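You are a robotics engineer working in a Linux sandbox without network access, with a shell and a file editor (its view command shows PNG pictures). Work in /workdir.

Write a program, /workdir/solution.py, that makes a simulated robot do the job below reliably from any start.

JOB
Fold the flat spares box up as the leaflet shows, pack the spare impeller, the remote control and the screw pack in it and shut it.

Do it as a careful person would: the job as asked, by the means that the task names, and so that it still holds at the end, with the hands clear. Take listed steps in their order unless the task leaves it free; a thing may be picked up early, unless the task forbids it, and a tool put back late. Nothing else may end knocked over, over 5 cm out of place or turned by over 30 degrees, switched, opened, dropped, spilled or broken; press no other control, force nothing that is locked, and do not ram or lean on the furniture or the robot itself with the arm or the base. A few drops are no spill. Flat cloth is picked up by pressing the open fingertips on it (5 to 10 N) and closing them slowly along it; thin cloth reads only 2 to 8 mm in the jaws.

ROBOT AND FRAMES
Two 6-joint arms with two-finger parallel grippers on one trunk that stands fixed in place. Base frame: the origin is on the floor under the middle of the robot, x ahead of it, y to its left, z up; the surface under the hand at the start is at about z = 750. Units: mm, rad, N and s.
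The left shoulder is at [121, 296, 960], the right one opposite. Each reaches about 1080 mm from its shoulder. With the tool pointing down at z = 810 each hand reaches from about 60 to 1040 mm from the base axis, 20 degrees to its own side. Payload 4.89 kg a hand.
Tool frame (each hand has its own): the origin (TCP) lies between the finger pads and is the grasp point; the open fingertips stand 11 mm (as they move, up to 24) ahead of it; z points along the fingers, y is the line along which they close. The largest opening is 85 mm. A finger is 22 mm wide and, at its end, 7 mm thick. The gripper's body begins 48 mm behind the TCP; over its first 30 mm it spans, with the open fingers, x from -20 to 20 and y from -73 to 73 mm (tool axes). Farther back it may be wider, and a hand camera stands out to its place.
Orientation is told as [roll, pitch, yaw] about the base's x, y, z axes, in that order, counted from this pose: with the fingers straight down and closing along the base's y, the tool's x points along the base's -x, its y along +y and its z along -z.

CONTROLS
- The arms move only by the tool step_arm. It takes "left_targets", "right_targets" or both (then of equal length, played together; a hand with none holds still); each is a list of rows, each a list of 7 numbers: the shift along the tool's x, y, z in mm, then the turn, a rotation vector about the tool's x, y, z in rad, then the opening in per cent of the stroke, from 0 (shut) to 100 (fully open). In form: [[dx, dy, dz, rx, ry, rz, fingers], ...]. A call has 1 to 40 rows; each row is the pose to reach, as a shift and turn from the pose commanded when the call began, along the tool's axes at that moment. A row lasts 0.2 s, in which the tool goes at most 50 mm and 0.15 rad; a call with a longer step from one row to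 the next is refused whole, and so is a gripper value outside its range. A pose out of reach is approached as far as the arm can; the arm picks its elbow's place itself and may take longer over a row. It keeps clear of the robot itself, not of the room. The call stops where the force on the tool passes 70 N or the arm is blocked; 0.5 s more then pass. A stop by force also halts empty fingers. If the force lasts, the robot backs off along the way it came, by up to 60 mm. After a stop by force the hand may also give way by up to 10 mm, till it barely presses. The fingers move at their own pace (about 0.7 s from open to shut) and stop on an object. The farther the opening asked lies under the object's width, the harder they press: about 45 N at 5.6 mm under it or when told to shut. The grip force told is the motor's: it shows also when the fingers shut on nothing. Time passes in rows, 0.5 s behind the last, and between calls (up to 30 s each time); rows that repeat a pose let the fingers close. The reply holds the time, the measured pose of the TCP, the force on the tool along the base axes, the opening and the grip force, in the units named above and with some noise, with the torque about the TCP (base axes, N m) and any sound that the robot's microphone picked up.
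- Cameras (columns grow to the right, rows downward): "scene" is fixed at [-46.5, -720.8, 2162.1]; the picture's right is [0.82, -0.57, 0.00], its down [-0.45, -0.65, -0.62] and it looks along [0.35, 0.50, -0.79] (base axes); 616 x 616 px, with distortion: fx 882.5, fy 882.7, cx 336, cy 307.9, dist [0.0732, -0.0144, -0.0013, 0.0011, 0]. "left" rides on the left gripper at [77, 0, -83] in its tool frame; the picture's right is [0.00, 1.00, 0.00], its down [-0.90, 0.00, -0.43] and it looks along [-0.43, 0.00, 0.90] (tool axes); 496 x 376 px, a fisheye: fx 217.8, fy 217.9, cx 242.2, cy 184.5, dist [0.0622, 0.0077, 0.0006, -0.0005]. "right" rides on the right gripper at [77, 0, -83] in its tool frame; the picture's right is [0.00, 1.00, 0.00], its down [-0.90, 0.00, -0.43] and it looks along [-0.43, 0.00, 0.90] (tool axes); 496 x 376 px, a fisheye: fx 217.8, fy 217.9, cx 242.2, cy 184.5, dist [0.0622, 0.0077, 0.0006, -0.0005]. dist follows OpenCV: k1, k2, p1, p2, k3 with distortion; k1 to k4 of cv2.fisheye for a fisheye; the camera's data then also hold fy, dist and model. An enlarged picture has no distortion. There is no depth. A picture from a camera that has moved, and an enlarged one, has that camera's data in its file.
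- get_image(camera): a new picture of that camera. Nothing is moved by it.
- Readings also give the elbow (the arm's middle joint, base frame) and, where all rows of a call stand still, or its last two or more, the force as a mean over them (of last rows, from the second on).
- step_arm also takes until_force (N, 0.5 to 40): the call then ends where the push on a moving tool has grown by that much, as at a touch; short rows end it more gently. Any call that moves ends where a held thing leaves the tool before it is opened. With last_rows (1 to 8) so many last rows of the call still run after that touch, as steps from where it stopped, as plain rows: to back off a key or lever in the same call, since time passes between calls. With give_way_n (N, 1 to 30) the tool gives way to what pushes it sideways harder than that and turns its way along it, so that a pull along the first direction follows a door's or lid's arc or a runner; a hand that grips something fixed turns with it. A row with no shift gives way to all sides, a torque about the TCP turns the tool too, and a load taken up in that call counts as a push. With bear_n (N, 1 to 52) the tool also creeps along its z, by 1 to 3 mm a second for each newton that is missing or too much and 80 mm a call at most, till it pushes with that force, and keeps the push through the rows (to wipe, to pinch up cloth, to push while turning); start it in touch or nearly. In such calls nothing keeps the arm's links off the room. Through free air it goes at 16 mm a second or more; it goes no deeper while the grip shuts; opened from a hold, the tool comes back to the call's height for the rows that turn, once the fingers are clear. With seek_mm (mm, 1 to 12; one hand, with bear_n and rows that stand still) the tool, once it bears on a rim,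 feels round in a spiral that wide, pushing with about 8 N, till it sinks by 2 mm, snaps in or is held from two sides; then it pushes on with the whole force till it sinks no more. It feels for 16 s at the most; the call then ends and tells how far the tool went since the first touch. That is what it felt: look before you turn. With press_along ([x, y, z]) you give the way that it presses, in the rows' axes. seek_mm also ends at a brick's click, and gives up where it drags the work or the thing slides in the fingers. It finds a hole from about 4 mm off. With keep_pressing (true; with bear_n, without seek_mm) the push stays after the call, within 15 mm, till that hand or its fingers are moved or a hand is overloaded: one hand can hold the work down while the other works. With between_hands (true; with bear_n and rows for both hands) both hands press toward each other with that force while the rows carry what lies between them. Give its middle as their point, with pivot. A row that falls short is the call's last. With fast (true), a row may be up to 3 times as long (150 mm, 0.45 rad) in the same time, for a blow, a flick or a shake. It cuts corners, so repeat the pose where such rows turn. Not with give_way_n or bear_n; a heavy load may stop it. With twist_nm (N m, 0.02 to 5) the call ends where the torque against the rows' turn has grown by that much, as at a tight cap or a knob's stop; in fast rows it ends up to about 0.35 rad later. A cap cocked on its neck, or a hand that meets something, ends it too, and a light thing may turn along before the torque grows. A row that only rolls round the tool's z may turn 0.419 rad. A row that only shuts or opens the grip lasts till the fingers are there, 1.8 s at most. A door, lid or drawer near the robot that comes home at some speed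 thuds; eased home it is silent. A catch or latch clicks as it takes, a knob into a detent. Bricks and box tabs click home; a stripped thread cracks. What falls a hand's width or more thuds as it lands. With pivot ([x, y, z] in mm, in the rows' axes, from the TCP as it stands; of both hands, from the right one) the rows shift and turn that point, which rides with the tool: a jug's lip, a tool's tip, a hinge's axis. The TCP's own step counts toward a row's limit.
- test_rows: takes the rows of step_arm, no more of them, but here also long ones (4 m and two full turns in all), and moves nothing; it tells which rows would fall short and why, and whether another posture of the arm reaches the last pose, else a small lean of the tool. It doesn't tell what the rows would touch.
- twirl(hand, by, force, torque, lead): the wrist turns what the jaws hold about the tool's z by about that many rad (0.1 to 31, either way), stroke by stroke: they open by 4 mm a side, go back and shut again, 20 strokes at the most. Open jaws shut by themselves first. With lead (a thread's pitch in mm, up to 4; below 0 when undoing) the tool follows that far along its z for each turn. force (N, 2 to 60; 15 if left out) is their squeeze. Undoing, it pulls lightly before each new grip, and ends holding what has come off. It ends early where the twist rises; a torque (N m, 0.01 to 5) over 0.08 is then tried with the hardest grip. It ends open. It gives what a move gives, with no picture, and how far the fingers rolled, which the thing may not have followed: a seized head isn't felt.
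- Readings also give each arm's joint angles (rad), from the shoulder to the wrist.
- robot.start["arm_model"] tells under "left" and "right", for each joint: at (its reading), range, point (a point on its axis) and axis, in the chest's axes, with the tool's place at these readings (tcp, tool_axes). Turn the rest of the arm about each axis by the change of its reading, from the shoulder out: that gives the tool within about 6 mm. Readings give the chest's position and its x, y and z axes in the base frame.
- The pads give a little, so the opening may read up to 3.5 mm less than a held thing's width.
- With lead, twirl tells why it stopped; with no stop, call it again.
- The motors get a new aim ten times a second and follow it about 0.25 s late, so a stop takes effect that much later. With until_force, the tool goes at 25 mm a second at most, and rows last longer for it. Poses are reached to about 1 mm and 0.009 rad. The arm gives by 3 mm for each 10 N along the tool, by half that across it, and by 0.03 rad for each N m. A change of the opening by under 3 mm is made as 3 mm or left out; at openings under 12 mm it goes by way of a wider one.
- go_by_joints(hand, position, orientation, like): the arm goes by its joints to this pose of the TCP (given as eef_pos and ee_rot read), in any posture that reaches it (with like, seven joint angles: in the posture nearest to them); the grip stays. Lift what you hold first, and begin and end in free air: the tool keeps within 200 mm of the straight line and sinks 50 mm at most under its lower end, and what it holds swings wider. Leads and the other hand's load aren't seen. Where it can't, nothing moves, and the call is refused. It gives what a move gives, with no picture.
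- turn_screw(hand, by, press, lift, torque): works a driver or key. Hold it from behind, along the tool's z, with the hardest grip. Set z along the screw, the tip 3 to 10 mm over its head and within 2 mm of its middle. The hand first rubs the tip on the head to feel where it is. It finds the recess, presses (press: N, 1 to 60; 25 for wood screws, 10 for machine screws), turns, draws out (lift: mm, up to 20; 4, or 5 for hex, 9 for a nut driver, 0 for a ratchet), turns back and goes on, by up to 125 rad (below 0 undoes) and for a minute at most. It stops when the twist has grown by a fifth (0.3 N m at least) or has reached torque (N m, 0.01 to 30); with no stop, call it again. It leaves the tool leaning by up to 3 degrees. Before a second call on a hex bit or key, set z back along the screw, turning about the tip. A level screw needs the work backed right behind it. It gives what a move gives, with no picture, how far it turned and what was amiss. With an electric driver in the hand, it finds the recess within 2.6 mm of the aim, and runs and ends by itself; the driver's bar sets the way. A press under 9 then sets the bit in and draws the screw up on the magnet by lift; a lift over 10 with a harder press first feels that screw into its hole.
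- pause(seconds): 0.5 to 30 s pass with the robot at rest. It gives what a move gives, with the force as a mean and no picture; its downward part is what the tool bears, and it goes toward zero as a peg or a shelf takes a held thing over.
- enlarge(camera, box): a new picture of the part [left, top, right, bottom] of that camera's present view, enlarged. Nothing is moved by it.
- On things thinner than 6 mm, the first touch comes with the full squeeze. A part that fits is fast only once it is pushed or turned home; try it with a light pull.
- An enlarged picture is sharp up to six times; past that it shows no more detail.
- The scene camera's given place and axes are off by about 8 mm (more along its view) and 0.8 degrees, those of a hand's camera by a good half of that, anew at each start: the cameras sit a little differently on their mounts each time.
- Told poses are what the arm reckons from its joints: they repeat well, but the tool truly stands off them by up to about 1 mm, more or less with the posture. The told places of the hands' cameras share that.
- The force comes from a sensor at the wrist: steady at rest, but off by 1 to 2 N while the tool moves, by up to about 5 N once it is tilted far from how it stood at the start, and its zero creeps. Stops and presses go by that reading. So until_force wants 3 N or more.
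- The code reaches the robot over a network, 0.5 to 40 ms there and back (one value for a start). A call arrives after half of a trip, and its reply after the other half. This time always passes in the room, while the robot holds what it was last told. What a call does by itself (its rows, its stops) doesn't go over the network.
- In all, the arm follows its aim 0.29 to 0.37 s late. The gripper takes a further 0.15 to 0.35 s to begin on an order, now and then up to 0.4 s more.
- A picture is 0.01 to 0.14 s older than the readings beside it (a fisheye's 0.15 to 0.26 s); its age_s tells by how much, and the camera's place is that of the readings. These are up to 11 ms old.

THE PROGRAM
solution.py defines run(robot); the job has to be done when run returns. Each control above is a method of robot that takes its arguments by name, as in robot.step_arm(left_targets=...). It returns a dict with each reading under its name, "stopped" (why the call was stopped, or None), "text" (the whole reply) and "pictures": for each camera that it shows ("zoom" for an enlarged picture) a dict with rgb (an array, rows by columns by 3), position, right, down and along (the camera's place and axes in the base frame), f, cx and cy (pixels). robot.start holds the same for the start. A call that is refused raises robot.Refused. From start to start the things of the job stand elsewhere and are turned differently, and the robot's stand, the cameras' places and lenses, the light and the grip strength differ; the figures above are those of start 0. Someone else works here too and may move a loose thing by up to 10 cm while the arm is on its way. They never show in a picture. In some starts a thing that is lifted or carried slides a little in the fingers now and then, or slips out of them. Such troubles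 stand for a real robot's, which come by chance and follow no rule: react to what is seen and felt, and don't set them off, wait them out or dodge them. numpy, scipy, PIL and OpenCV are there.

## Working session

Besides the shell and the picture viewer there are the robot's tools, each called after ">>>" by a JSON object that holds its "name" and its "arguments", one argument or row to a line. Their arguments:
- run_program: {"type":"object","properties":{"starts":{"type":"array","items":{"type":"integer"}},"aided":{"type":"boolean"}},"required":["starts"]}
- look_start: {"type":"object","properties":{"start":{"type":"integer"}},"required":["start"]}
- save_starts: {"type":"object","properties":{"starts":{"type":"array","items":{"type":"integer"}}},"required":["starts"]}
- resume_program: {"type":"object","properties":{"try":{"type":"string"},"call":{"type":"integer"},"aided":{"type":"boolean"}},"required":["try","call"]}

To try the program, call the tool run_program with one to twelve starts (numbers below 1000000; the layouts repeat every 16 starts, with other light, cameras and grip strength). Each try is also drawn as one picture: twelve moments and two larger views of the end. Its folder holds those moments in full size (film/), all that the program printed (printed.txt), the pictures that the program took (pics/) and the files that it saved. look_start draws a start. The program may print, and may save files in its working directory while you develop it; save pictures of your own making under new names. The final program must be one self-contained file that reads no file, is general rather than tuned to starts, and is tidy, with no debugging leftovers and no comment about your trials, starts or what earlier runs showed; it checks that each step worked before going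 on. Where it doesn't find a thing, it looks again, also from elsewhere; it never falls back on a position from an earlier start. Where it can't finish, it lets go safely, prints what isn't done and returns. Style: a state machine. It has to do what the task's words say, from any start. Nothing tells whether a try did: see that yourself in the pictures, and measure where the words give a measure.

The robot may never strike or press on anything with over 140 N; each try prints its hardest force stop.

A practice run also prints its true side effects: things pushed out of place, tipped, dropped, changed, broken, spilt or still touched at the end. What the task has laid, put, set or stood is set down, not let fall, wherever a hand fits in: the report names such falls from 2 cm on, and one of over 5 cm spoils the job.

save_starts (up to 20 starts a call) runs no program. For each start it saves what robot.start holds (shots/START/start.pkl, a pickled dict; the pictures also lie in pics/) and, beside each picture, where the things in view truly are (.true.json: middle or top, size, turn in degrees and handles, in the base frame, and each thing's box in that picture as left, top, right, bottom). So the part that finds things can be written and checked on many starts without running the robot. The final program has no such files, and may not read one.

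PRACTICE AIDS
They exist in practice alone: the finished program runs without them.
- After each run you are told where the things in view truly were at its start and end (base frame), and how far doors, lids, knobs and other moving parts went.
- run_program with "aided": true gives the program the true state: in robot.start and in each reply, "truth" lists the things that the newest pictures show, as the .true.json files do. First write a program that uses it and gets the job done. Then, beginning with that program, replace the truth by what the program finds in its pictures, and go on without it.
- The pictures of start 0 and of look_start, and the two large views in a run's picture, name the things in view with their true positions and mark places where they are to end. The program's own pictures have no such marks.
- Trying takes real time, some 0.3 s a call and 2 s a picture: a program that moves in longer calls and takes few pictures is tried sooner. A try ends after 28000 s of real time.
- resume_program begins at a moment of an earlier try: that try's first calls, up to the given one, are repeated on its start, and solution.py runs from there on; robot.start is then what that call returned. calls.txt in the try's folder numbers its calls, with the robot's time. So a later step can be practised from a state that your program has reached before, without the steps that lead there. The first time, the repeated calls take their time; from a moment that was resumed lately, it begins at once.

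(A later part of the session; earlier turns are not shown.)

```bash
cd /workdir; ls -R runs/002_start3; head -c 1500 runs/002_start3/printed.txt; cat runs/002_start3/calls.txt
```

```text
runs/002_start3:
calls.txt
film
film.png
pics
printed.txt
solution.py

runs/002_start3/film:
00_0s.png
01_0s.png
02_0s.png
03_0s.png
04_0s.png
05_0s.png
06_0s.png
07_0s.png
08_0s.png
09_0s.png
10_0s.png
11_0s.png

runs/002_start3/pics:
000_left.json
000_left.png
000_right.json
000_right.png
000_scene.json
000_scene.png
001_zoom.json
001_zoom.png
002_zoom.json
002_zoom.png
003_zoom.json
003_zoom.png
004_zoom.json
004_zoom.png
005_zoom.json
005_zoom.png
006_zoom.json
006_zoom.png
007_zoom.json
007_zoom.png
008_zoom.json
008_zoom.png
2.23 times; it has an f, cx and cy of its own (616, 616, 3)
4.29 times; it has an f, cx and cy of its own (616, 616, 3)
4.32 times; it has an f, cx and cy of its own (616, 616, 3)
4.28 times; it has an f, cx and cy of its own (616, 616, 3)
4.31 times; it has an f, cx and cy of its own (616, 616, 3)
4.27 times; it has an f, cx and cy of its own (616, 616, 3)
4.31 times; it has an f, cx and cy of its own (616, 616, 3)
1.64 times; it has an f, cx and cy of its own (616, 616, 3)
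[{"name": "flat spares box", "centre": [619.0, 110.0, 751.0], "size": [203.0, 163.0, 3.0], "yaw": 156.0, "tilt": 0, "foot_top_z": [750.0, 753.0]}, {"name": "spare impeller", "centre": [980.0, 269.0, 760.0], "size": [102.0, 103.0, 20.0], "yaw": -56.0, "tilt": 0, "foot_top_z": [750.0, 770.0]}, {"name": "flat spares box inside", "top": [618.0, 108.0, 753.0], "size": [176.0, 126.0], "yaw": 156.0}, {"name": "remote control", "centre": [641.0, 405.0, 758.0], "size": [36.0, 80.0, 17.0], "yaw": -117.0, "tilt": 0, "foot_top_z": [750.0, 767.0]}, {"name": "screw pack", "centre": [742.0, 425.0, 760.0], "size": [55.0, 38.0, 20.0], "yaw": 108.0, "tilt": 0, "foot_top_z": [750.0, 770.0]}, {"name": "flat spares box right front ear", "centre": [545.0, 260.0, 751.0], "handles": [[558.0, 279.0, 751.0]], "moves": "turns", "axis": [0.91, -0.4, 0.0], "pivot": [533.0, 234.0, 751.0], "now": -0.0, "shut_open": [90.0, 0.0]}, {"name": "flat spares box lid", "centre": [533.0, -83.0, 751.0], "moves": "turns", "axis": [-0.91, 0.4, 0.0]1 0.0 s enlarge
2 0.1 s enlarge
3 0.1 s enlarge
4 0.1 s enlarge
5 0.2 s enlarge
6 0.2 s enlarge
7 0.2 s enlarge
8 0.3 s enlarge
```

```bash
cd /workdir; python3 -c "
from PIL import Image
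W=Image.new('RGB',(616*2,616*3))
for i in range(6):
    W.paste(Image.open(f'runs/002_start3/pics/00{i+2}_zoom.png'),((i%2)*616,(i//2)*616))
W.save('leaf.png')"
```

```text
(no output)
```

View /workdir/leaf.png

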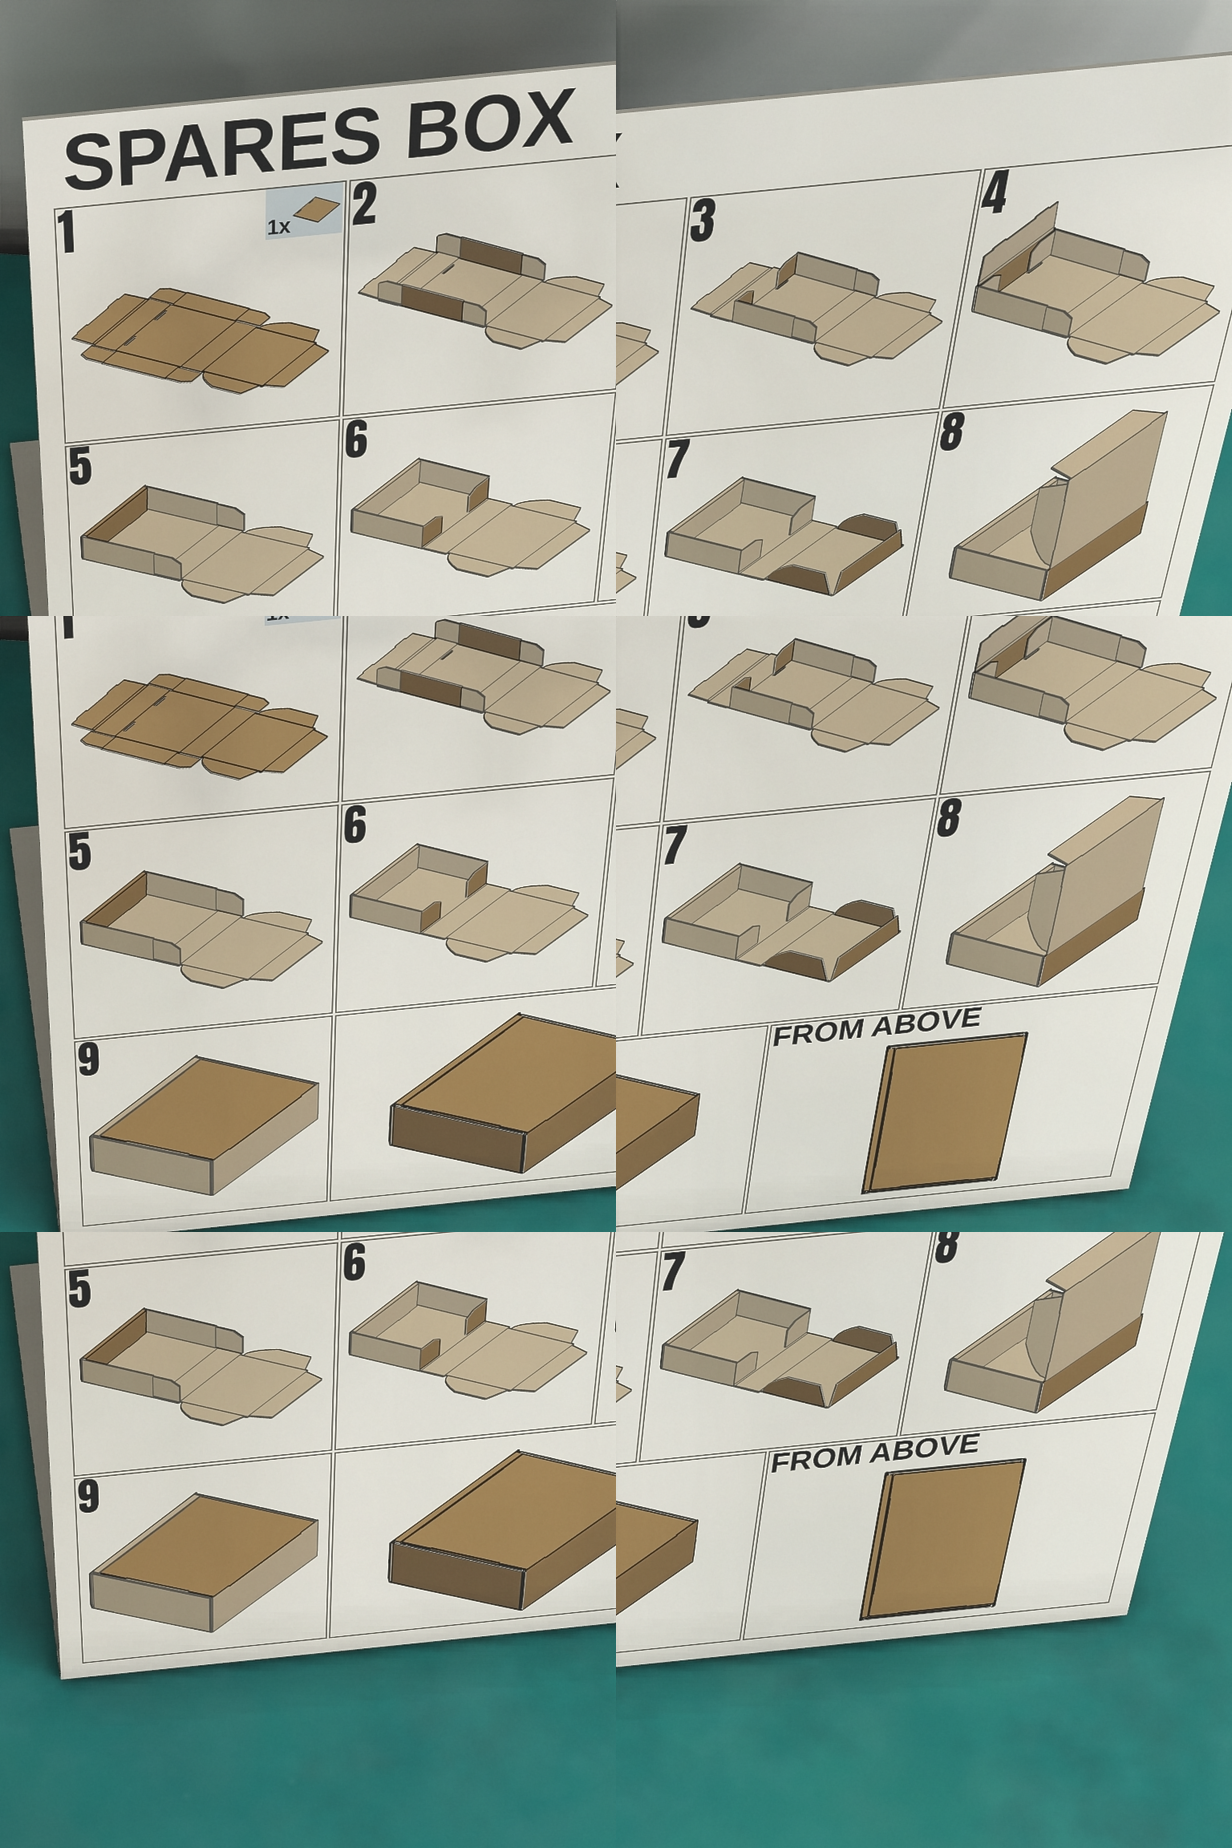

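View /workdir/runs/002_start3/pics/008_zoom.png

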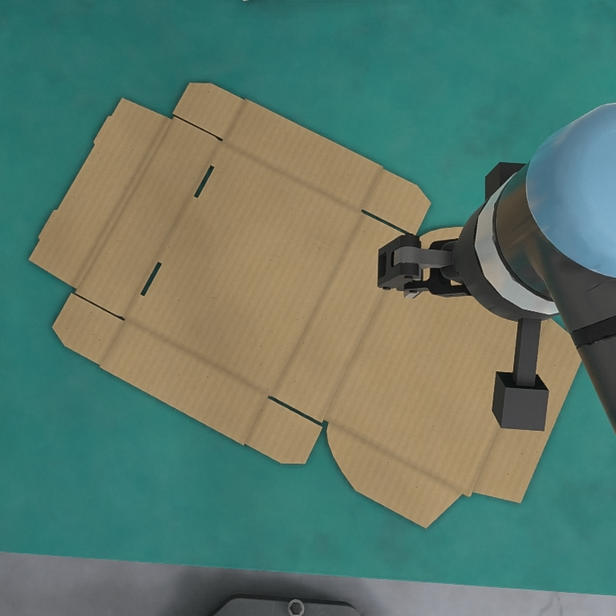

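```bash
cd /workdir; mkdir -p dev; cat > dev/geo.py <<'E'
import json,glob,pickle,numpy as np,collections
acc=collections.defaultdict(lambda: collections.defaultdict(list))
for s in range(16):
    T={}
    for c in ['scene','right','left']:
        for t in json.load(open(f'shots/{s}/pics/000_{c}.true.json'))['things']: T[t['name']]=t
    b=T['flat spares box']; c=np.array(b['centre']); a=np.radians(b['yaw'])
    R=np.array([[np.cos(a),-np.sin(a),0],[np.sin(a),np.cos(a),0],[0,0,1]])
    for n,t in T.items():
        if n.startswith('flat spares box '):
            n=n[16:]
            for k in ('centre','pivot','top'):
                if k in t: acc[n][k].append(R.T@(np.array(t[k])-c))
            if 'handles' in t: acc[n]['h'].append(R.T@(np.array(t['handles'][0])-c))
            if 'axis' in t: acc[n]['axis'].append(R.T@np.array(t['axis']))
np.set_printoptions(precision=1,suppress=True)
for n in sorted(acc):
    print(f'{n:16s}',*[f'{k} {np.mean(v,0)[:2]}±{np.std(v,0).max():.1f}' for k,v in acc[n].items()])
E
python3 dev/geo.py
cat > dev/cam.py <<'E'
import numpy as np, cv2, json
def load(path):
    d=json.load(open(path[:-4]+'.json')); d['rgb']=cv2.imread(path)[...,::-1].copy(); return d
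def project(p,P):
    P=np.asarray(P,float); d=P-np.array(p['position'])
    x=d@np.array(p['right']); y=d@np.array(p['down']); z=d@np.array(p['along'])
    k=p.get('dist'); fy=p.get('fy',p['f'])
    if p.get('model')=='fisheye':
        r=np.hypot(x,y)+1e-9; t=np.arctan2(r,z); td=t*(1+k[0]*t**2+k[1]*t**4+k[2]*t**6+k[3]*t**8)
        u,v=x/r*td,y/r*td
    else:
        u,v=x/z,y/z
        if k is not None:
            r2=u*u+v*v; g=1+k[0]*r2+k[1]*r2**2+k[4]*r2**3
            u,v=u*g+2*k[2]*u*v+k[3]*(r2+2*u*u),v*g+k[2]*(r2+2*v*v)+2*k[3]*u*v
    return np.stack([p['cx']+p['f']*u,p['cy']+fy*v],-1)
def rectify(p,c,yaw,xr,yr,res,z=753):
    xs=np.arange(xr[0],xr[1],res); ys=np.arange(yr[1],yr[0],-res)
    X,Y=np.meshgrid(xs,ys); ca,sa=np.cos(yaw),np.sin(yaw)
    P=np.stack([c[0]+ca*X-sa*Y,c[1]+sa*X+ca*Y,np.full_like(X,z)],-1)
    uv=project(p,P).astype(np.float32)
    return cv2.remap(p['rgb'],uv[...,0],uv[...,1],cv2.INTER_CUBIC)
E
cat > solution.py <<'E'
import json
def run(robot):
    r=robot.step_arm(right_targets=[[0,-i*30,-i*5,0,0,0,100] for i in range(1,12)])
    print(r['text'])
    print(r.keys(), r['pictures'].keys())
    for b in ([200,250,580,560],[215,255,400,440],[300,330,480,510],[400,350,600,550],[300,250,480,430]):
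        r=robot.enlarge(camera='scene',box=b)
    r=robot.enlarge(camera='right',box=[120,200,370,376])
    print(r['text'], r.keys())
    r=robot.step_arm(right_targets=[[0,0,0,0,0,0,0]]*5)
    r=robot.get_image(camera='right')
    print(r['text'], r.keys())
    r=robot.test_rows(right_targets=[[0,0,0,0,0,0,0],[900,0,0,0,0,0,0],[0,0,0,0,0,3,0]])
    print(r)
E
```

```text
back wall        centre [ -0.1 108.2]±0.7 pivot [-0.  81.6]±0.5 axis [1. 0.]±0.0
front wall       centre [   0.1 -108.3]±0.7 pivot [  0.2 -81.5]±0.5 axis [-1. -0.]±0.0
inner wall       centre [   0.4 -167.5]±0.9 pivot [   0.2 -141.3]±0.8 h [   0.3 -185.9]±1.0 axis [-1. -0.]±0.0
inside           top [-0.1  1.7]±0.4
left back ear    centre [-128.   107.4]±0.5 pivot [-128.7   78.1]±0.6 h [-117.5  130.2]±0.8 axis [ 1. -0.]±0.0
left front ear   centre [-127.9 -107.6]±0.6 pivot [-128.8  -78.5]±0.6 h [-117.4 -130.3]±0.6 axis [-1.  0.]±0.0
left lid wing    centre [-117.5  214.7]±1.0 pivot [-97.1 211.3]±1.1 h [-133.9  227.2]±1.0 axis [0. 1.]±0.0
left side        centre [-128.2   -0.1]±0.5 pivot [-101.7   -0.1]±0.4 axis [0. 1.]±0.0
lid              centre [ -0.2 211.4]±1.0 pivot [ -0.1 134.7]±0.6 axis [1. 0.]±0.0
lid flap         centre [ -0.4 309.9]±1.1 pivot [ -0.5 287.8]±1.0 h [ -0.7 324.7]±1.1 axis [1. 0.]±0.0
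right back ear   centre [128.  107.6]±0.7 pivot [128.7  78.3]±0.6 h [123.6 130.4]±0.7 axis [ 1. -0.]±0.0
right front ear  centre [ 128.1 -107.4]±0.5 pivot [128.7 -77.9]±0.5 h [ 123.8 -129.9]±0.6 axis [-1.  0.]±0.0
right lid wing   centre [117.2 214.7]±0.9 pivot [ 96.8 211.4]±1.1 h [133.9 227.1]±1.1 axis [-0. -1.]±0.0
right side       centre [128.2   0.2]±0.8 pivot [101.5  -0. ]±0.6 axis [ 0. -1.]±0.0
wall top         centre [   0.3 -138.3]±0.8 pivot [   0.3 -134.7]±0.7 axis [-1. -0.]±0.0
```

>>> {"name": "run_program", "arguments": {
  "starts": [3]
}}

```text
start 3: the program ran to its end; ended at 6 s after 10 calls; force stops 0; side effects: none; picture: runs/003_start3/film.png
truly, at the start (base frame, mm): flat spares box middle [619.0, 110.0, 751.0], turned 156.0 degrees; spare impeller middle [980.0, 269.0, 760.0], turned -56.0 degrees; flat spares box inside top [618.0, 108.0, 753.0], turned 156.0 degrees; remote control middle [641.0, 405.0, 758.0], turned -117.0 degrees; screw pack middle [742.0, 425.0, 760.0], turned 108.0 degrees; flat spares box right front ear middle [545.0, 260.0, 751.0], turned to -0.0 degrees (shut 90.0, open 0.0); flat spares box lid middle [533.0, -83.0, 751.0], turned to 0.0 degrees (shut 90.0, open 0.0); flat spares box back wall middle [575.0, 11.0, 751.0], turned to -0.0 degrees (shut 90.0, open 0.0); flat spares box left lid wing middle [639.0, -134.0, 751.0], turned to 0.0 degrees (shut 90.0, open 0.0); flat spares box right lid wing middle [425.0, -39.0, 751.0], turned to 0.0 degrees (shut 90.0, open 0.0); flat spares box left back ear middle [692.0, -40.0, 751.0], turned to 0.0 degrees (shut 90.0, open 0.0); flat spares box lid flap middle [493.0, -173.0, 751.0], turned to 0.0 degrees (shut 90.0, open 0.0);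 flat spares box right back ear middle [458.0, 64.0, 751.0], turned to 0.0 degrees (shut 90.0, open 0.0); flat spares box inner wall middle [687.0, 263.0, 751.0], turned to -0.0 degrees (shut 90.0, open 0.0); flat spares box wall top middle [675.0, 236.0, 751.0], turned to -0.0 degrees (shut 90.0, open 0.0); flat spares box front wall middle [663.0, 209.0, 751.0], turned to -0.0 degrees (shut 90.0, open 0.0)
truly, at the end (base frame, mm): flat spares box middle [619.0, 110.0, 751.0], turned 156.0 degrees; spare impeller middle [980.0, 269.0, 760.0], turned -56.0 degrees; flat spares box inside top [618.0, 108.0, 753.0], turned 156.0 degrees; remote control middle [641.0, 405.0, 758.0], turned -117.0 degrees; screw pack middle [742.0, 425.0, 760.0], turned 108.0 degrees; flat spares box right front ear middle [545.0, 260.0, 751.0], turned to -0.0 degrees (shut 90.0, open 0.0); flat spares box inner wall middle [687.0, 263.0, 751.0], turned to -0.0 degrees (shut 90.0, open 0.0); flat spares box wall top middle [675.0, 236.0, 751.0], turned to -0.0 degrees (shut 90.0, open 0.0); flat spares box front wall middle [663.0, 209.0, 751.0], turned to -0.0 degrees (shut 90.0, open 0.0); flat spares box right side middle [502.0, 162.0, 751.0], turned to 0.0 degrees (shut 90.0, open 0.0); flat spares box lid flap middle [493.0, -173.0, 751.0], turned to 0.0 degrees (shut 90.0, open 0.0)
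truly, parts that move: flat spares box right front ear turns from 90 (shut) to 0 (open) degrees: -0 at the start, -0 to -0 on the way, -0 at the end; flat spares box lid turns from 90 (shut) to 0 (open) degrees: 0 at the start, 0 to 0 on the way, 0 at the end; flat spares box back wall turns from 90 (shut) to 0 (open) degrees: -0 at the start, -0 to -0 on the way, -0 at the end; flat spares box left lid wing turns from 90 (shut) to 0 (open) degrees: 0 at the start, 0 to 0 on the way, 0 at the end; flat spares box right lid wing turns from 90 (shut) to 0 (open) degrees: 0 at the start, 0 to 0 on the way, 0 at the end; flat spares box left back ear turns from 90 (shut) to 0 (open) degrees: 0 at the start, 0 to 0 on the way, 0 at the end; flat spares box lid flap turns from 90 (shut) to 0 (open) degrees: 0 at the start, 0 to 0 on the way, 0 at the end; flat spares box right back ear turns from 90 (shut) to 0 (open) degrees: 0 at the start, 0 to 0 on the way, 0 at the end
time: 2.9
left_eef_pos: [523.1, 420.4, 1042.9]
left_ee_rot: [-0.002, 0.0, 0.0]
left_force: [0.0, 0.3, -0.1]
left_torque: [-0.04, -0.01, 0.0]
left_opening: 85.2
left_finger_force: 0.1
left_joint angles: [-0.295, -0.086, 0.0, 1.909, 1.824, 1.571, -0.295]
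left_elbow: [27.9, 403.0, 1383.2]
right_eef_pos: [557.6, -377.1, 1141.2]
right_ee_rot: [0.004, 0.0, 0.0]
right_force: [-0.1, -0.6, 0.2]
right_torque: [0.08, 0.0, -0.03]
right_opening: 85.2
right_finger_force: 0.0
right_joint angles: [-0.187, -0.026, 0.0, 1.6, 1.574, 1.567, -0.187]
right_elbow: [50.1, -411.1, 1385.1]
right joints allow a turn about the tool's z of: [3.142, -2.793]
chest position: [-0.0, 0.0, 959.8]
chest axes: [[1.0, -0.0001, 0.0], [0.0001, 1.0, 0.0], [0.0, 0.0, 1.0]]
dict_keys(['stopped', 'text', 'time', 'left_eef_pos', 'left_ee_rot', 'left_force', 'left_torque', 'left_opening', 'left_finger_force', 'left_joint angles', 'left_elbow', 'right_eef_pos', 'right_ee_rot', 'right_force', 'right_torque', 'right_opening', 'right_finger_force', 'right_joint angles', 'right_elbow', "right joints allow a turn about the tool's z of", 'chest position', 'chest axes', 'pictures']) dict_keys([])
1.39 times; it has an f, cx and cy of its own dict_keys(['stopped', 'text', '1.39 times; it has an f, cx and cy of its own', 'pictures'])
taken dict_keys(['stopped', 'text', 'taken', 'pictures'])
{'stopped': None, 'text': "right hand would fall short: row 2, 3 (row 2: the arm would meet the robot's body; short by 570.0 mm and 0.0 rad; another posture of the arm reaches the last pose)", 'right hand would fall short': "row 2, 3 (row 2: the arm would meet the robot's body; short by 570.0 mm and 0.0 rad; another posture of the arm reaches the last pose)", 'pictures': {}}
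```

```bash
cd /workdir; cat > dev/r1.py <<'E'
import sys; sys.path.insert(0,'dev')
from cam import *
import glob
print(sorted(glob.glob('runs/003_start3/pics/*.png')))
p=load('runs/003_start3/pics/002_zoom.png')
im=rectify(p,[619,110],np.radians(156),(-190,190),(-230,360),0.4)
for x in range(-180,181,20):
    u=int((x+190)/0.4); cv2.line(im,(u,0),(u,8),(255,255,0),1); cv2.putText(im,str(x),(u-14,22),0,0.35,(255,255,0))
for y in range(-220,351,20):
    v=int((360-y)/0.4); cv2.line(im,(0,v),(8,v),(255,255,0),1); cv2.putText(im,str(y),(10,v+4),0,0.35,(255,255,0))
cv2.imwrite('rect.png',im[...,::-1])
E
python3 dev/r1.py
```

```text
['runs/003_start3/pics/000_left.png', 'runs/003_start3/pics/000_right.png', 'runs/003_start3/pics/000_scene.png', 'runs/003_start3/pics/002_zoom.png', 'runs/003_start3/pics/003_zoom.png', 'runs/003_start3/pics/004_zoom.png', 'runs/003_start3/pics/005_zoom.png', 'runs/003_start3/pics/006_zoom.png', 'runs/003_start3/pics/007_zoom.png', 'runs/003_start3/pics/010_right.png']
```

View /workdir/rect.png

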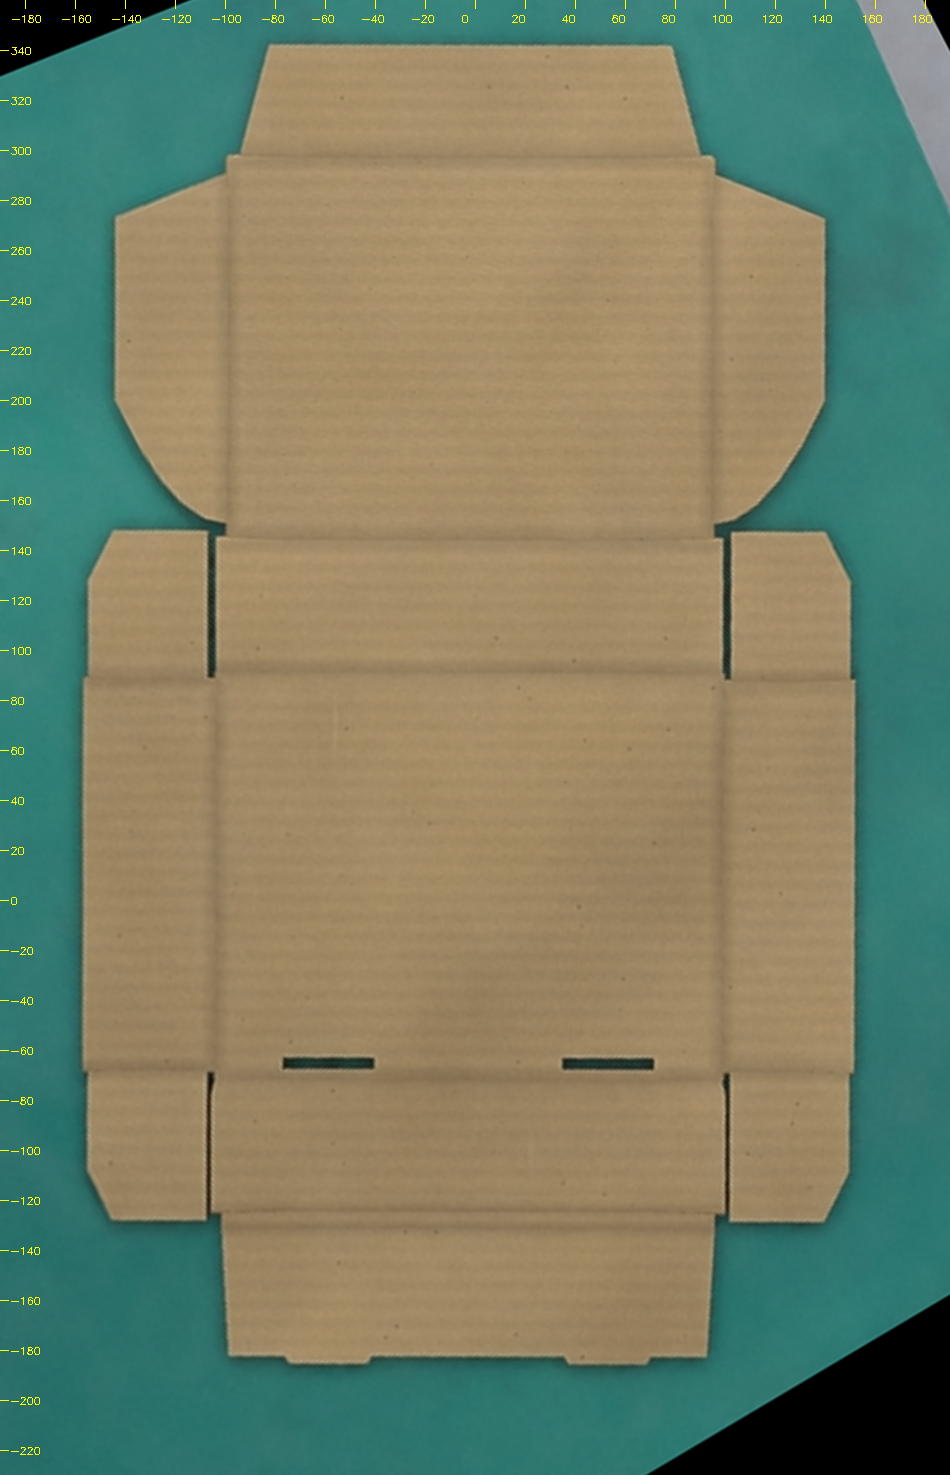

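```bash
cd /workdir; python3 -c "
from PIL import Image
W=Image.new('RGB',(1500,700))
W.paste(Image.open('runs/003_start3/pics/007_zoom.png'),(0,0))
W.paste(Image.open('runs/003_start3/pics/010_right.png'),(0,350))
W.paste(Image.open('runs/002_start3/film/00_0s.png'),(500,0))
print(Image.open('runs/002_start3/film/00_0s.png').size, Image.open('runs/002_start3/film.png').size)
W.save('v.png')"
```

```text
(640, 400) (1280, 1000)
```

View /workdir/v.png

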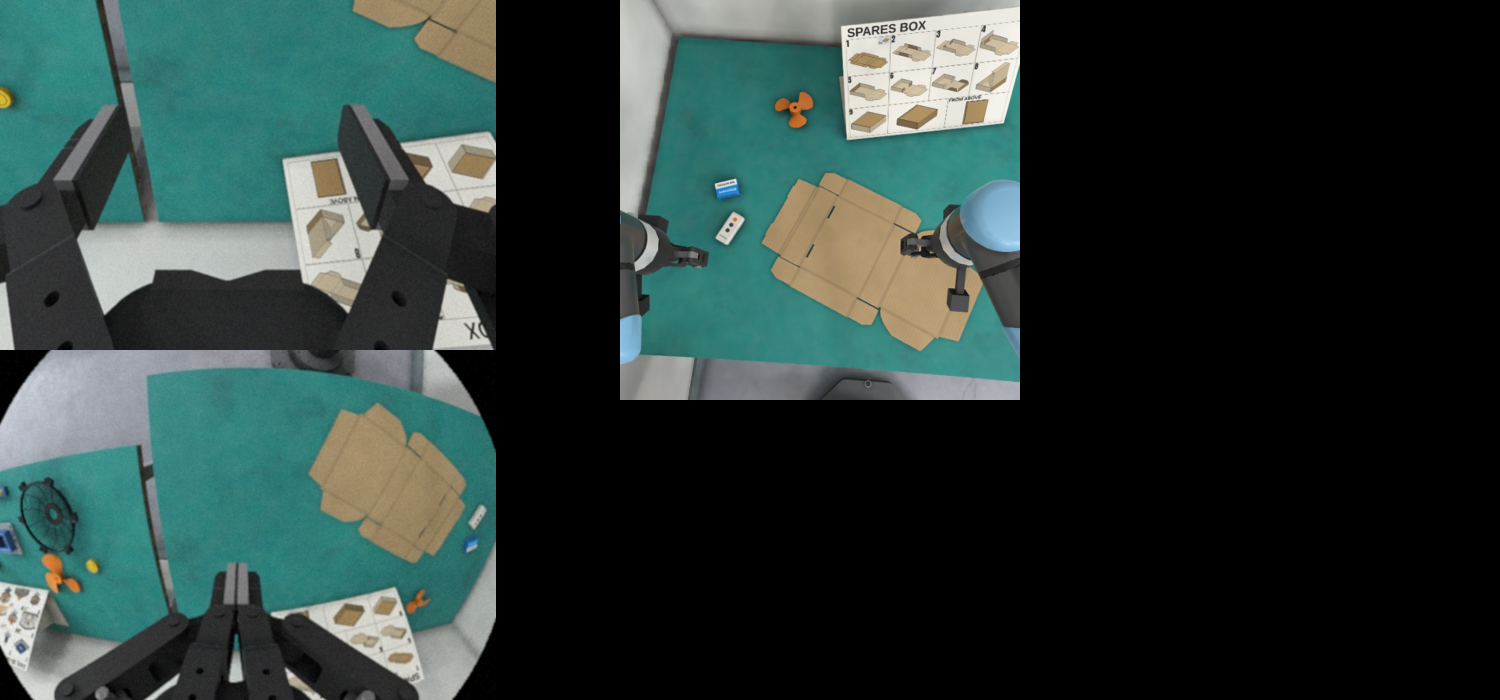

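View /workdir/runs/003_start3/film.png

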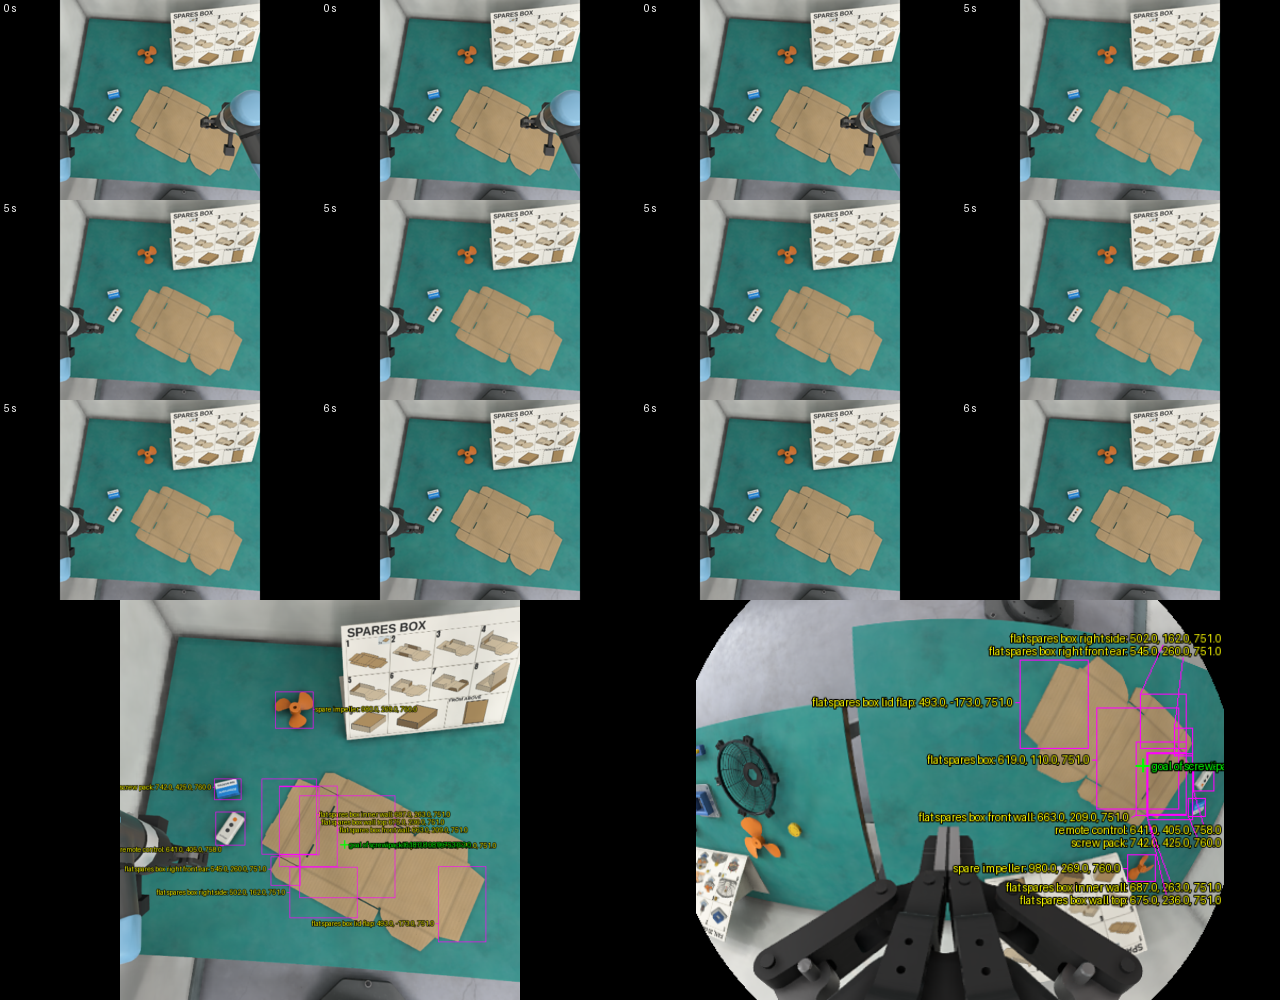

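```bash
cd /workdir; pip list 2>/dev/null | head -20; cat > dev/lib0.py <<'E'
import json, time, math
import numpy as np, cv2
from scipy.spatial.transform import Rotation as Rot
np.set_printoptions(precision=1,suppress=True,linewidth=160)
R0=np.diag([-1.,1.,-1.])
def unit(v):
    v=np.asarray(v,float); return v/np.linalg.norm(v)
def rot(axis,deg): return Rot.from_rotvec(unit(axis)*np.radians(deg)).as_matrix()
def frame(z,x=None,y=None):
    z=unit(z)
    if x is not None:
        x=unit(np.asarray(x,float)-z*np.dot(x,z)); y=np.cross(z,x)
    else:
        y=unit(np.asarray(y,float)-z*np.dot(y,z)); x=np.cross(y,z)
    return np.stack([x,y,z],1)
class Rig:
    def __init__(s,robot):
        s.r=robot; s.last=robot.start; s.cmd={}; s.grip={}
        for h in ('left','right'):
            s.cmd[h]=s.pose(h); s.grip[h]=min(100,s.last[h+'_opening']/0.85)
            if s.grip[h]<2: s.grip[h]=0
    def pose(s,h):
        return np.array(s.last[h+'_eef_pos'],float), Rot.from_euler('xyz',s.last[h+'_ee_rot']).as_matrix()@R0
    def force(s,h): return np.array(s.last[h+'_force'])
    def play(s,paths,**kw):
        n=max(len(p) for p in paths.values())
        paths={h:p+[p[-1]]*(n-len(p)) for h,p in paths.items()}
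        k=-(-n//40); m=-(-n//k)
        for i in range(0,n,m):
            args={}
            for h,p in paths.items():
                p0,Ra=s.cmd[h]
                args[h+'_targets']=[[*map(float,Ra.T@(q-p0)),*map(float,Rot.from_matrix(Ra.T@R).as_rotvec()),float(g)] for q,R,g in p[i:i+m]]
            s.last=s.r.step_arm(**args,**kw)
            for h,p in paths.items():
                q,R,g=p[i:i+m][-1]; s.cmd[h]=(q,R); s.grip[h]=g
            if s.last['stopped'] or 'bear_n' in kw:
                if s.last['stopped']: print('  stopped:',s.last['stopped'])
                for h in paths: s.cmd[h]=s.pose(h)
                return False
        return True
    def seg(s,a,b,v=40,w=0.12):
        (p,R,g),(q,S,k)=a,b
        rv=Rot.from_matrix(R.T@S).as_rotvec()
        n=max(1,int(math.ceil(max(np.linalg.norm(q-p)/v,np.linalg.norm(rv)/w))))
        return [(p+(q-p)*i/n,R@Rot.from_rotvec(rv*i/n).as_matrix(),k) for i in range(1,n+1)]
    def path(s,h,way,v=40,w=0.12):
        cur=(*s.cmd[h],s.grip[h]); out=[]
        for wp in way:
            p,R,g=(list(wp)+[None,None])[:3]
            nxt=(cur[0] if p is None else np.array(p,float),cur[1] if R is None else R,cur[2] if g is None else g)
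            out+=s.seg(cur,nxt,v,w); cur=nxt
        return out
    def go(s,h,*way,v=40,w=0.12,**kw): return s.play({h:s.path(h,way,v,w)},**kw)
    def show(s,tag,hands=('left','right')):
        o=f'{tag} t={s.last["time"]}'
        for h in hands:
            p,R=s.pose(h); o+=f' | {h[0]} p{p} e{p-s.cmd[h][0]} F{s.force(h)}'
        extra=[l for l in s.last['text'].split('\n') if not l.startswith(('time','left_','right_','chest','left joints','right joints','truth'))]
        print(o,*extra)
E
cat > dev/e1.py <<'E'
def run(robot):
    g=Rig(robot); sc=robot.start['pictures']['scene']
    t0=time.time()
    g.go('left',(np.array([450,620,1100]),))
    P=np.array([600,50,1000.]); d=unit(sc['position']-P)
    def shot():
        p,R=g.pose('right'); c=p-R[:,2]*60-sc['position']
        u=sc['cx']+sc['f']*(c@sc['right'])/(c@sc['along']); v=sc['cy']+sc['f']*(c@sc['down'])/(c@sc['along'])
        robot.enlarge(camera='scene',box=[int(u-120),int(v-120),int(u+120),int(v+120)])
        print('POSE',json.dumps([p.tolist(),R.tolist(),g.last['right_opening']]))
    z=np.array([0,1.,0]); z=unit(z-d*(z@d))
    for R in (frame(z,x=d),frame(z,y=d)):
        for gr in (0,100):
            g.go('right',(P,R,gr),(P,),(P,),(P,),(P,),(P,),(P,)); g.show('a',['right']); shot()
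    print(time.time()-t0)
E
cat dev/lib0.py dev/e1.py > solution.py
```

```text
(no output)
```

>>> {"name": "run_program", "arguments": {
  "starts": [3]
}}

```text
start 3: the program ran to its end; ended at 18 s after 9 calls; force stops 0; side effects: none; picture: runs/004_start3/film.png
truly, at the start (base frame, mm): flat spares box middle [619.0, 110.0, 751.0], turned 156.0 degrees; spare impeller middle [980.0, 269.0, 760.0], turned -56.0 degrees; flat spares box inside top [618.0, 108.0, 753.0], turned 156.0 degrees; remote control middle [641.0, 405.0, 758.0], turned -117.0 degrees; screw pack middle [742.0, 425.0, 760.0], turned 108.0 degrees; flat spares box right front ear middle [545.0, 260.0, 751.0], turned to -0.0 degrees (shut 90.0, open 0.0); flat spares box lid middle [533.0, -83.0, 751.0], turned to 0.0 degrees (shut 90.0, open 0.0); flat spares box back wall middle [575.0, 11.0, 751.0], turned to -0.0 degrees (shut 90.0, open 0.0); flat spares box left lid wing middle [639.0, -134.0, 751.0], turned to 0.0 degrees (shut 90.0, open 0.0); flat spares box right lid wing middle [425.0, -39.0, 751.0], turned to 0.0 degrees (shut 90.0, open 0.0); flat spares box left back ear middle [692.0, -40.0, 751.0], turned to 0.0 degrees (shut 90.0, open 0.0); flat spares box lid flap middle [493.0, -173.0, 751.0], turned to 0.0 degrees (shut 90.0, open 0.0); flat spares box right back ear middle [458.0, 64.0, 751.0], turned to 0.0 degrees (shut 90.0, open 0.0); flat spares box inner wall middle [687.0, 263.0, 751.0], turned to -0.0 degrees (shut 90.0, open 0.0); flat spares box wall top middle [675.0, 236.0, 751.0], turned to -0.0 degrees (shut 90.0, open 0.0); flat spares box front wall middle [663.0, 209.0, 751.0], turned to -0.0 degrees (shut 90.0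, open 0.0)
truly, at the end (base frame, mm): flat spares box middle [619.0, 110.0, 751.0], turned 156.0 degrees; spare impeller middle [980.0, 269.0, 760.0], turned -56.0 degrees; flat spares box inside top [618.0, 108.0, 753.0], turned 156.0 degrees; remote control middle [641.0, 405.0, 758.0], turned -117.0 degrees; screw pack middle [742.0, 425.0, 760.0], turned 108.0 degrees; flat spares box back wall middle [575.0, 11.0, 751.0], turned to -0.0 degrees (shut 90.0, open 0.0); flat spares box left back ear middle [692.0, -40.0, 751.0], turned to 0.0 degrees (shut 90.0, open 0.0); flat spares box left side middle [736.0, 58.0, 751.0], turned to 0.0 degrees (shut 90.0, open 0.0); flat spares box right back ear middle [458.0, 64.0, 751.0], turned to 0.0 degrees (shut 90.0, open 0.0); flat spares box right side middle [502.0, 162.0, 751.0], turned to 0.0 degrees (shut 90.0, open 0.0); flat spares box lid middle [533.0, -83.0, 751.0], turned to 0.0 degrees (shut 90.0, open 0.0); flat spares box front wall middle [663.0, 209.0, 751.0], turned to -0.0 degrees (shut 90.0, open 0.0); flat spares box left lid wing middle [639.0, -134.0, 751.0], turned to 0.0 degrees (shut 90.0, open 0.0); flat spares box right lid wing middle [425.0, -39.0, 751.0], turned to 0.0 degrees (shut 90.0, open 0.0); flat spares box wall top middle [675.0, 236.0, 751.0], turned to -0.0 degrees (shut 90.0, open 0.0); flat spares box left front ear middle [779.0, 156.0, 751.0], turned to -0.0 degrees (shut 90.0, open 0.0)
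truly, parts that move: flat spares box right front ear turns from 90 (shut) to 0 (open) degrees: -0 at the start, -0 to -0 on the way, -0 at the end; flat spares box lid turns from 90 (shut) to 0 (open) degrees: 0 at the start, 0 to 0 on the way, 0 at the end; flat spares box back wall turns from 90 (shut) to 0 (open) degrees: -0 at the start, -0 to -0 on the way, -0 at the end; flat spares box left lid wing turns from 90 (shut) to 0 (open) degrees: 0 at the start, 0 to 0 on the way, 0 at the end; flat spares box right lid wing turns from 90 (shut) to 0 (open) degrees: 0 at the start, 0 to 0 on the way, 0 at the end; flat spares box left back ear turns from 90 (shut) to 0 (open) degrees: 0 at the start, 0 to 0 on the way, 0 at the end; flat spares box lid flap turns from 90 (shut) to 0 (open) degrees: 0 at the start, 0 to 0 on the way, 0 at the end; flat spares box right back ear turns from 90 (shut) to 0 (open) degrees: 0 at the start, 0 to 0 on the way, 0 at the end
  stopped: stopped in row 6 (left hand): the arm was blocked (forearm on something outside); the commanded pose is now the measured one
a t=7.7 | r p[599.6  50.6 999.9] e[-0.4  0.6 -0.1] F[ 2.7 -2.6 -2.2] stops so far: 1
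POSE [[599.6, 50.6, 999.9], [[-0.19474920777129529, 0.9807088364647325, 0.01682034935557436], [0.07914348811743, -0.0013810828560799626, 0.9968622777990706], [0.9776548748720375, 0.19546935997781173, -0.07734775335331709]], 0.0]
a t=10.7 | r p[599.6  50.6 999.9] e[-0.4  0.6 -0.1] F[ 2.9 -2.7 -2.1] stops so far: 1
POSE [[599.6, 50.6, 999.9], [[-0.19474920777129529, 0.9807088364647325, 0.01682034935557436], [0.07914348811743, -0.0013810828560799626, 0.9968622777990706], [0.9776548748720375, 0.19546935997781173, -0.07734775335331709]], 85.2]
a t=15.4 | r p[ 599.8   50.5 1000. ] e[-0.2  0.5  0. ] F[ 3.3 -2.4 -2.4] stops so far: 1
POSE [[599.8, 50.5, 1000.0], [[-0.9806503293883861, -0.19489904705070252, 0.018419905786359284], [0.003922622238227813, 0.07450955400653941, 0.9972125848566709], [-0.19572824146051704, 0.9779891041420017, -0.07230330334292406]], 0.0]
a t=18.4 | r p[ 599.9   50.4 1000. ] e[-0.1  0.4  0. ] F[ 3.2 -2.3 -2.1] stops so far: 1
POSE [[599.9, 50.4, 1000.0], [[-0.9806503293883861, -0.19489904705070252, 0.018419905786359284], [0.003922622238227813, 0.07450955400653941, 0.9972125848566709], [-0.19572824146051704, 0.9779891041420017, -0.07230330334292406]], 85.2]
13.820685386657715
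```

```bash
cd /workdir; cat > dev/r2.py <<'E'
import sys; sys.path.insert(0,'dev')
from cam import *
import glob
ps=sorted(glob.glob('runs/004_start3/pics/*zoom.png'))
po=[json.loads(l[5:]) for l in open('runs/004_start3/printed.txt') if l.startswith('POSE')]
out=[]
for i,(f,(p,R,o)) in enumerate(zip(ps,po)):
    pic=load(f); R=np.array(R); p=np.array(p); res=0.3
    a=np.arange(-110,110,res); z=np.arange(-170,40,res)
    A,Z=np.meshgrid(a,z); ax=R[:,1] if i<2 else R[:,0]
    uv=project(pic,p+A[...,None]*ax+Z[...,None]*R[:,2]).astype(np.float32)
    im=cv2.remap(pic['rgb'],uv[...,0],uv[...,1],cv2.INTER_CUBIC)
    im=(255*(im/255.)**0.55).astype(np.uint8)
    for x in range(-100,101,20):
        u=int((x+110)/res); cv2.line(im,(u,0),(u,im.shape[0]),(255,255,0) if x==0 else (200,200,120),1); cv2.putText(im,str(x),(u-14,im.shape[0]-8),0,0.4,(255,0,0))
    for y in range(-160,41,20):
        v=int((y+170)/res); cv2.line(im,(0,v),(im.shape[1],v),(200,200,120),1); cv2.putText(im,str(y),(2,v-2),0,0.4,(255,0,0))
    out.append(im)
cv2.imwrite('v.png',np.vstack([np.hstack(out[:2]),np.hstack(out[2:])])[...,::-1])
E
python3 dev/r2.py
```

```text
(no output)
```

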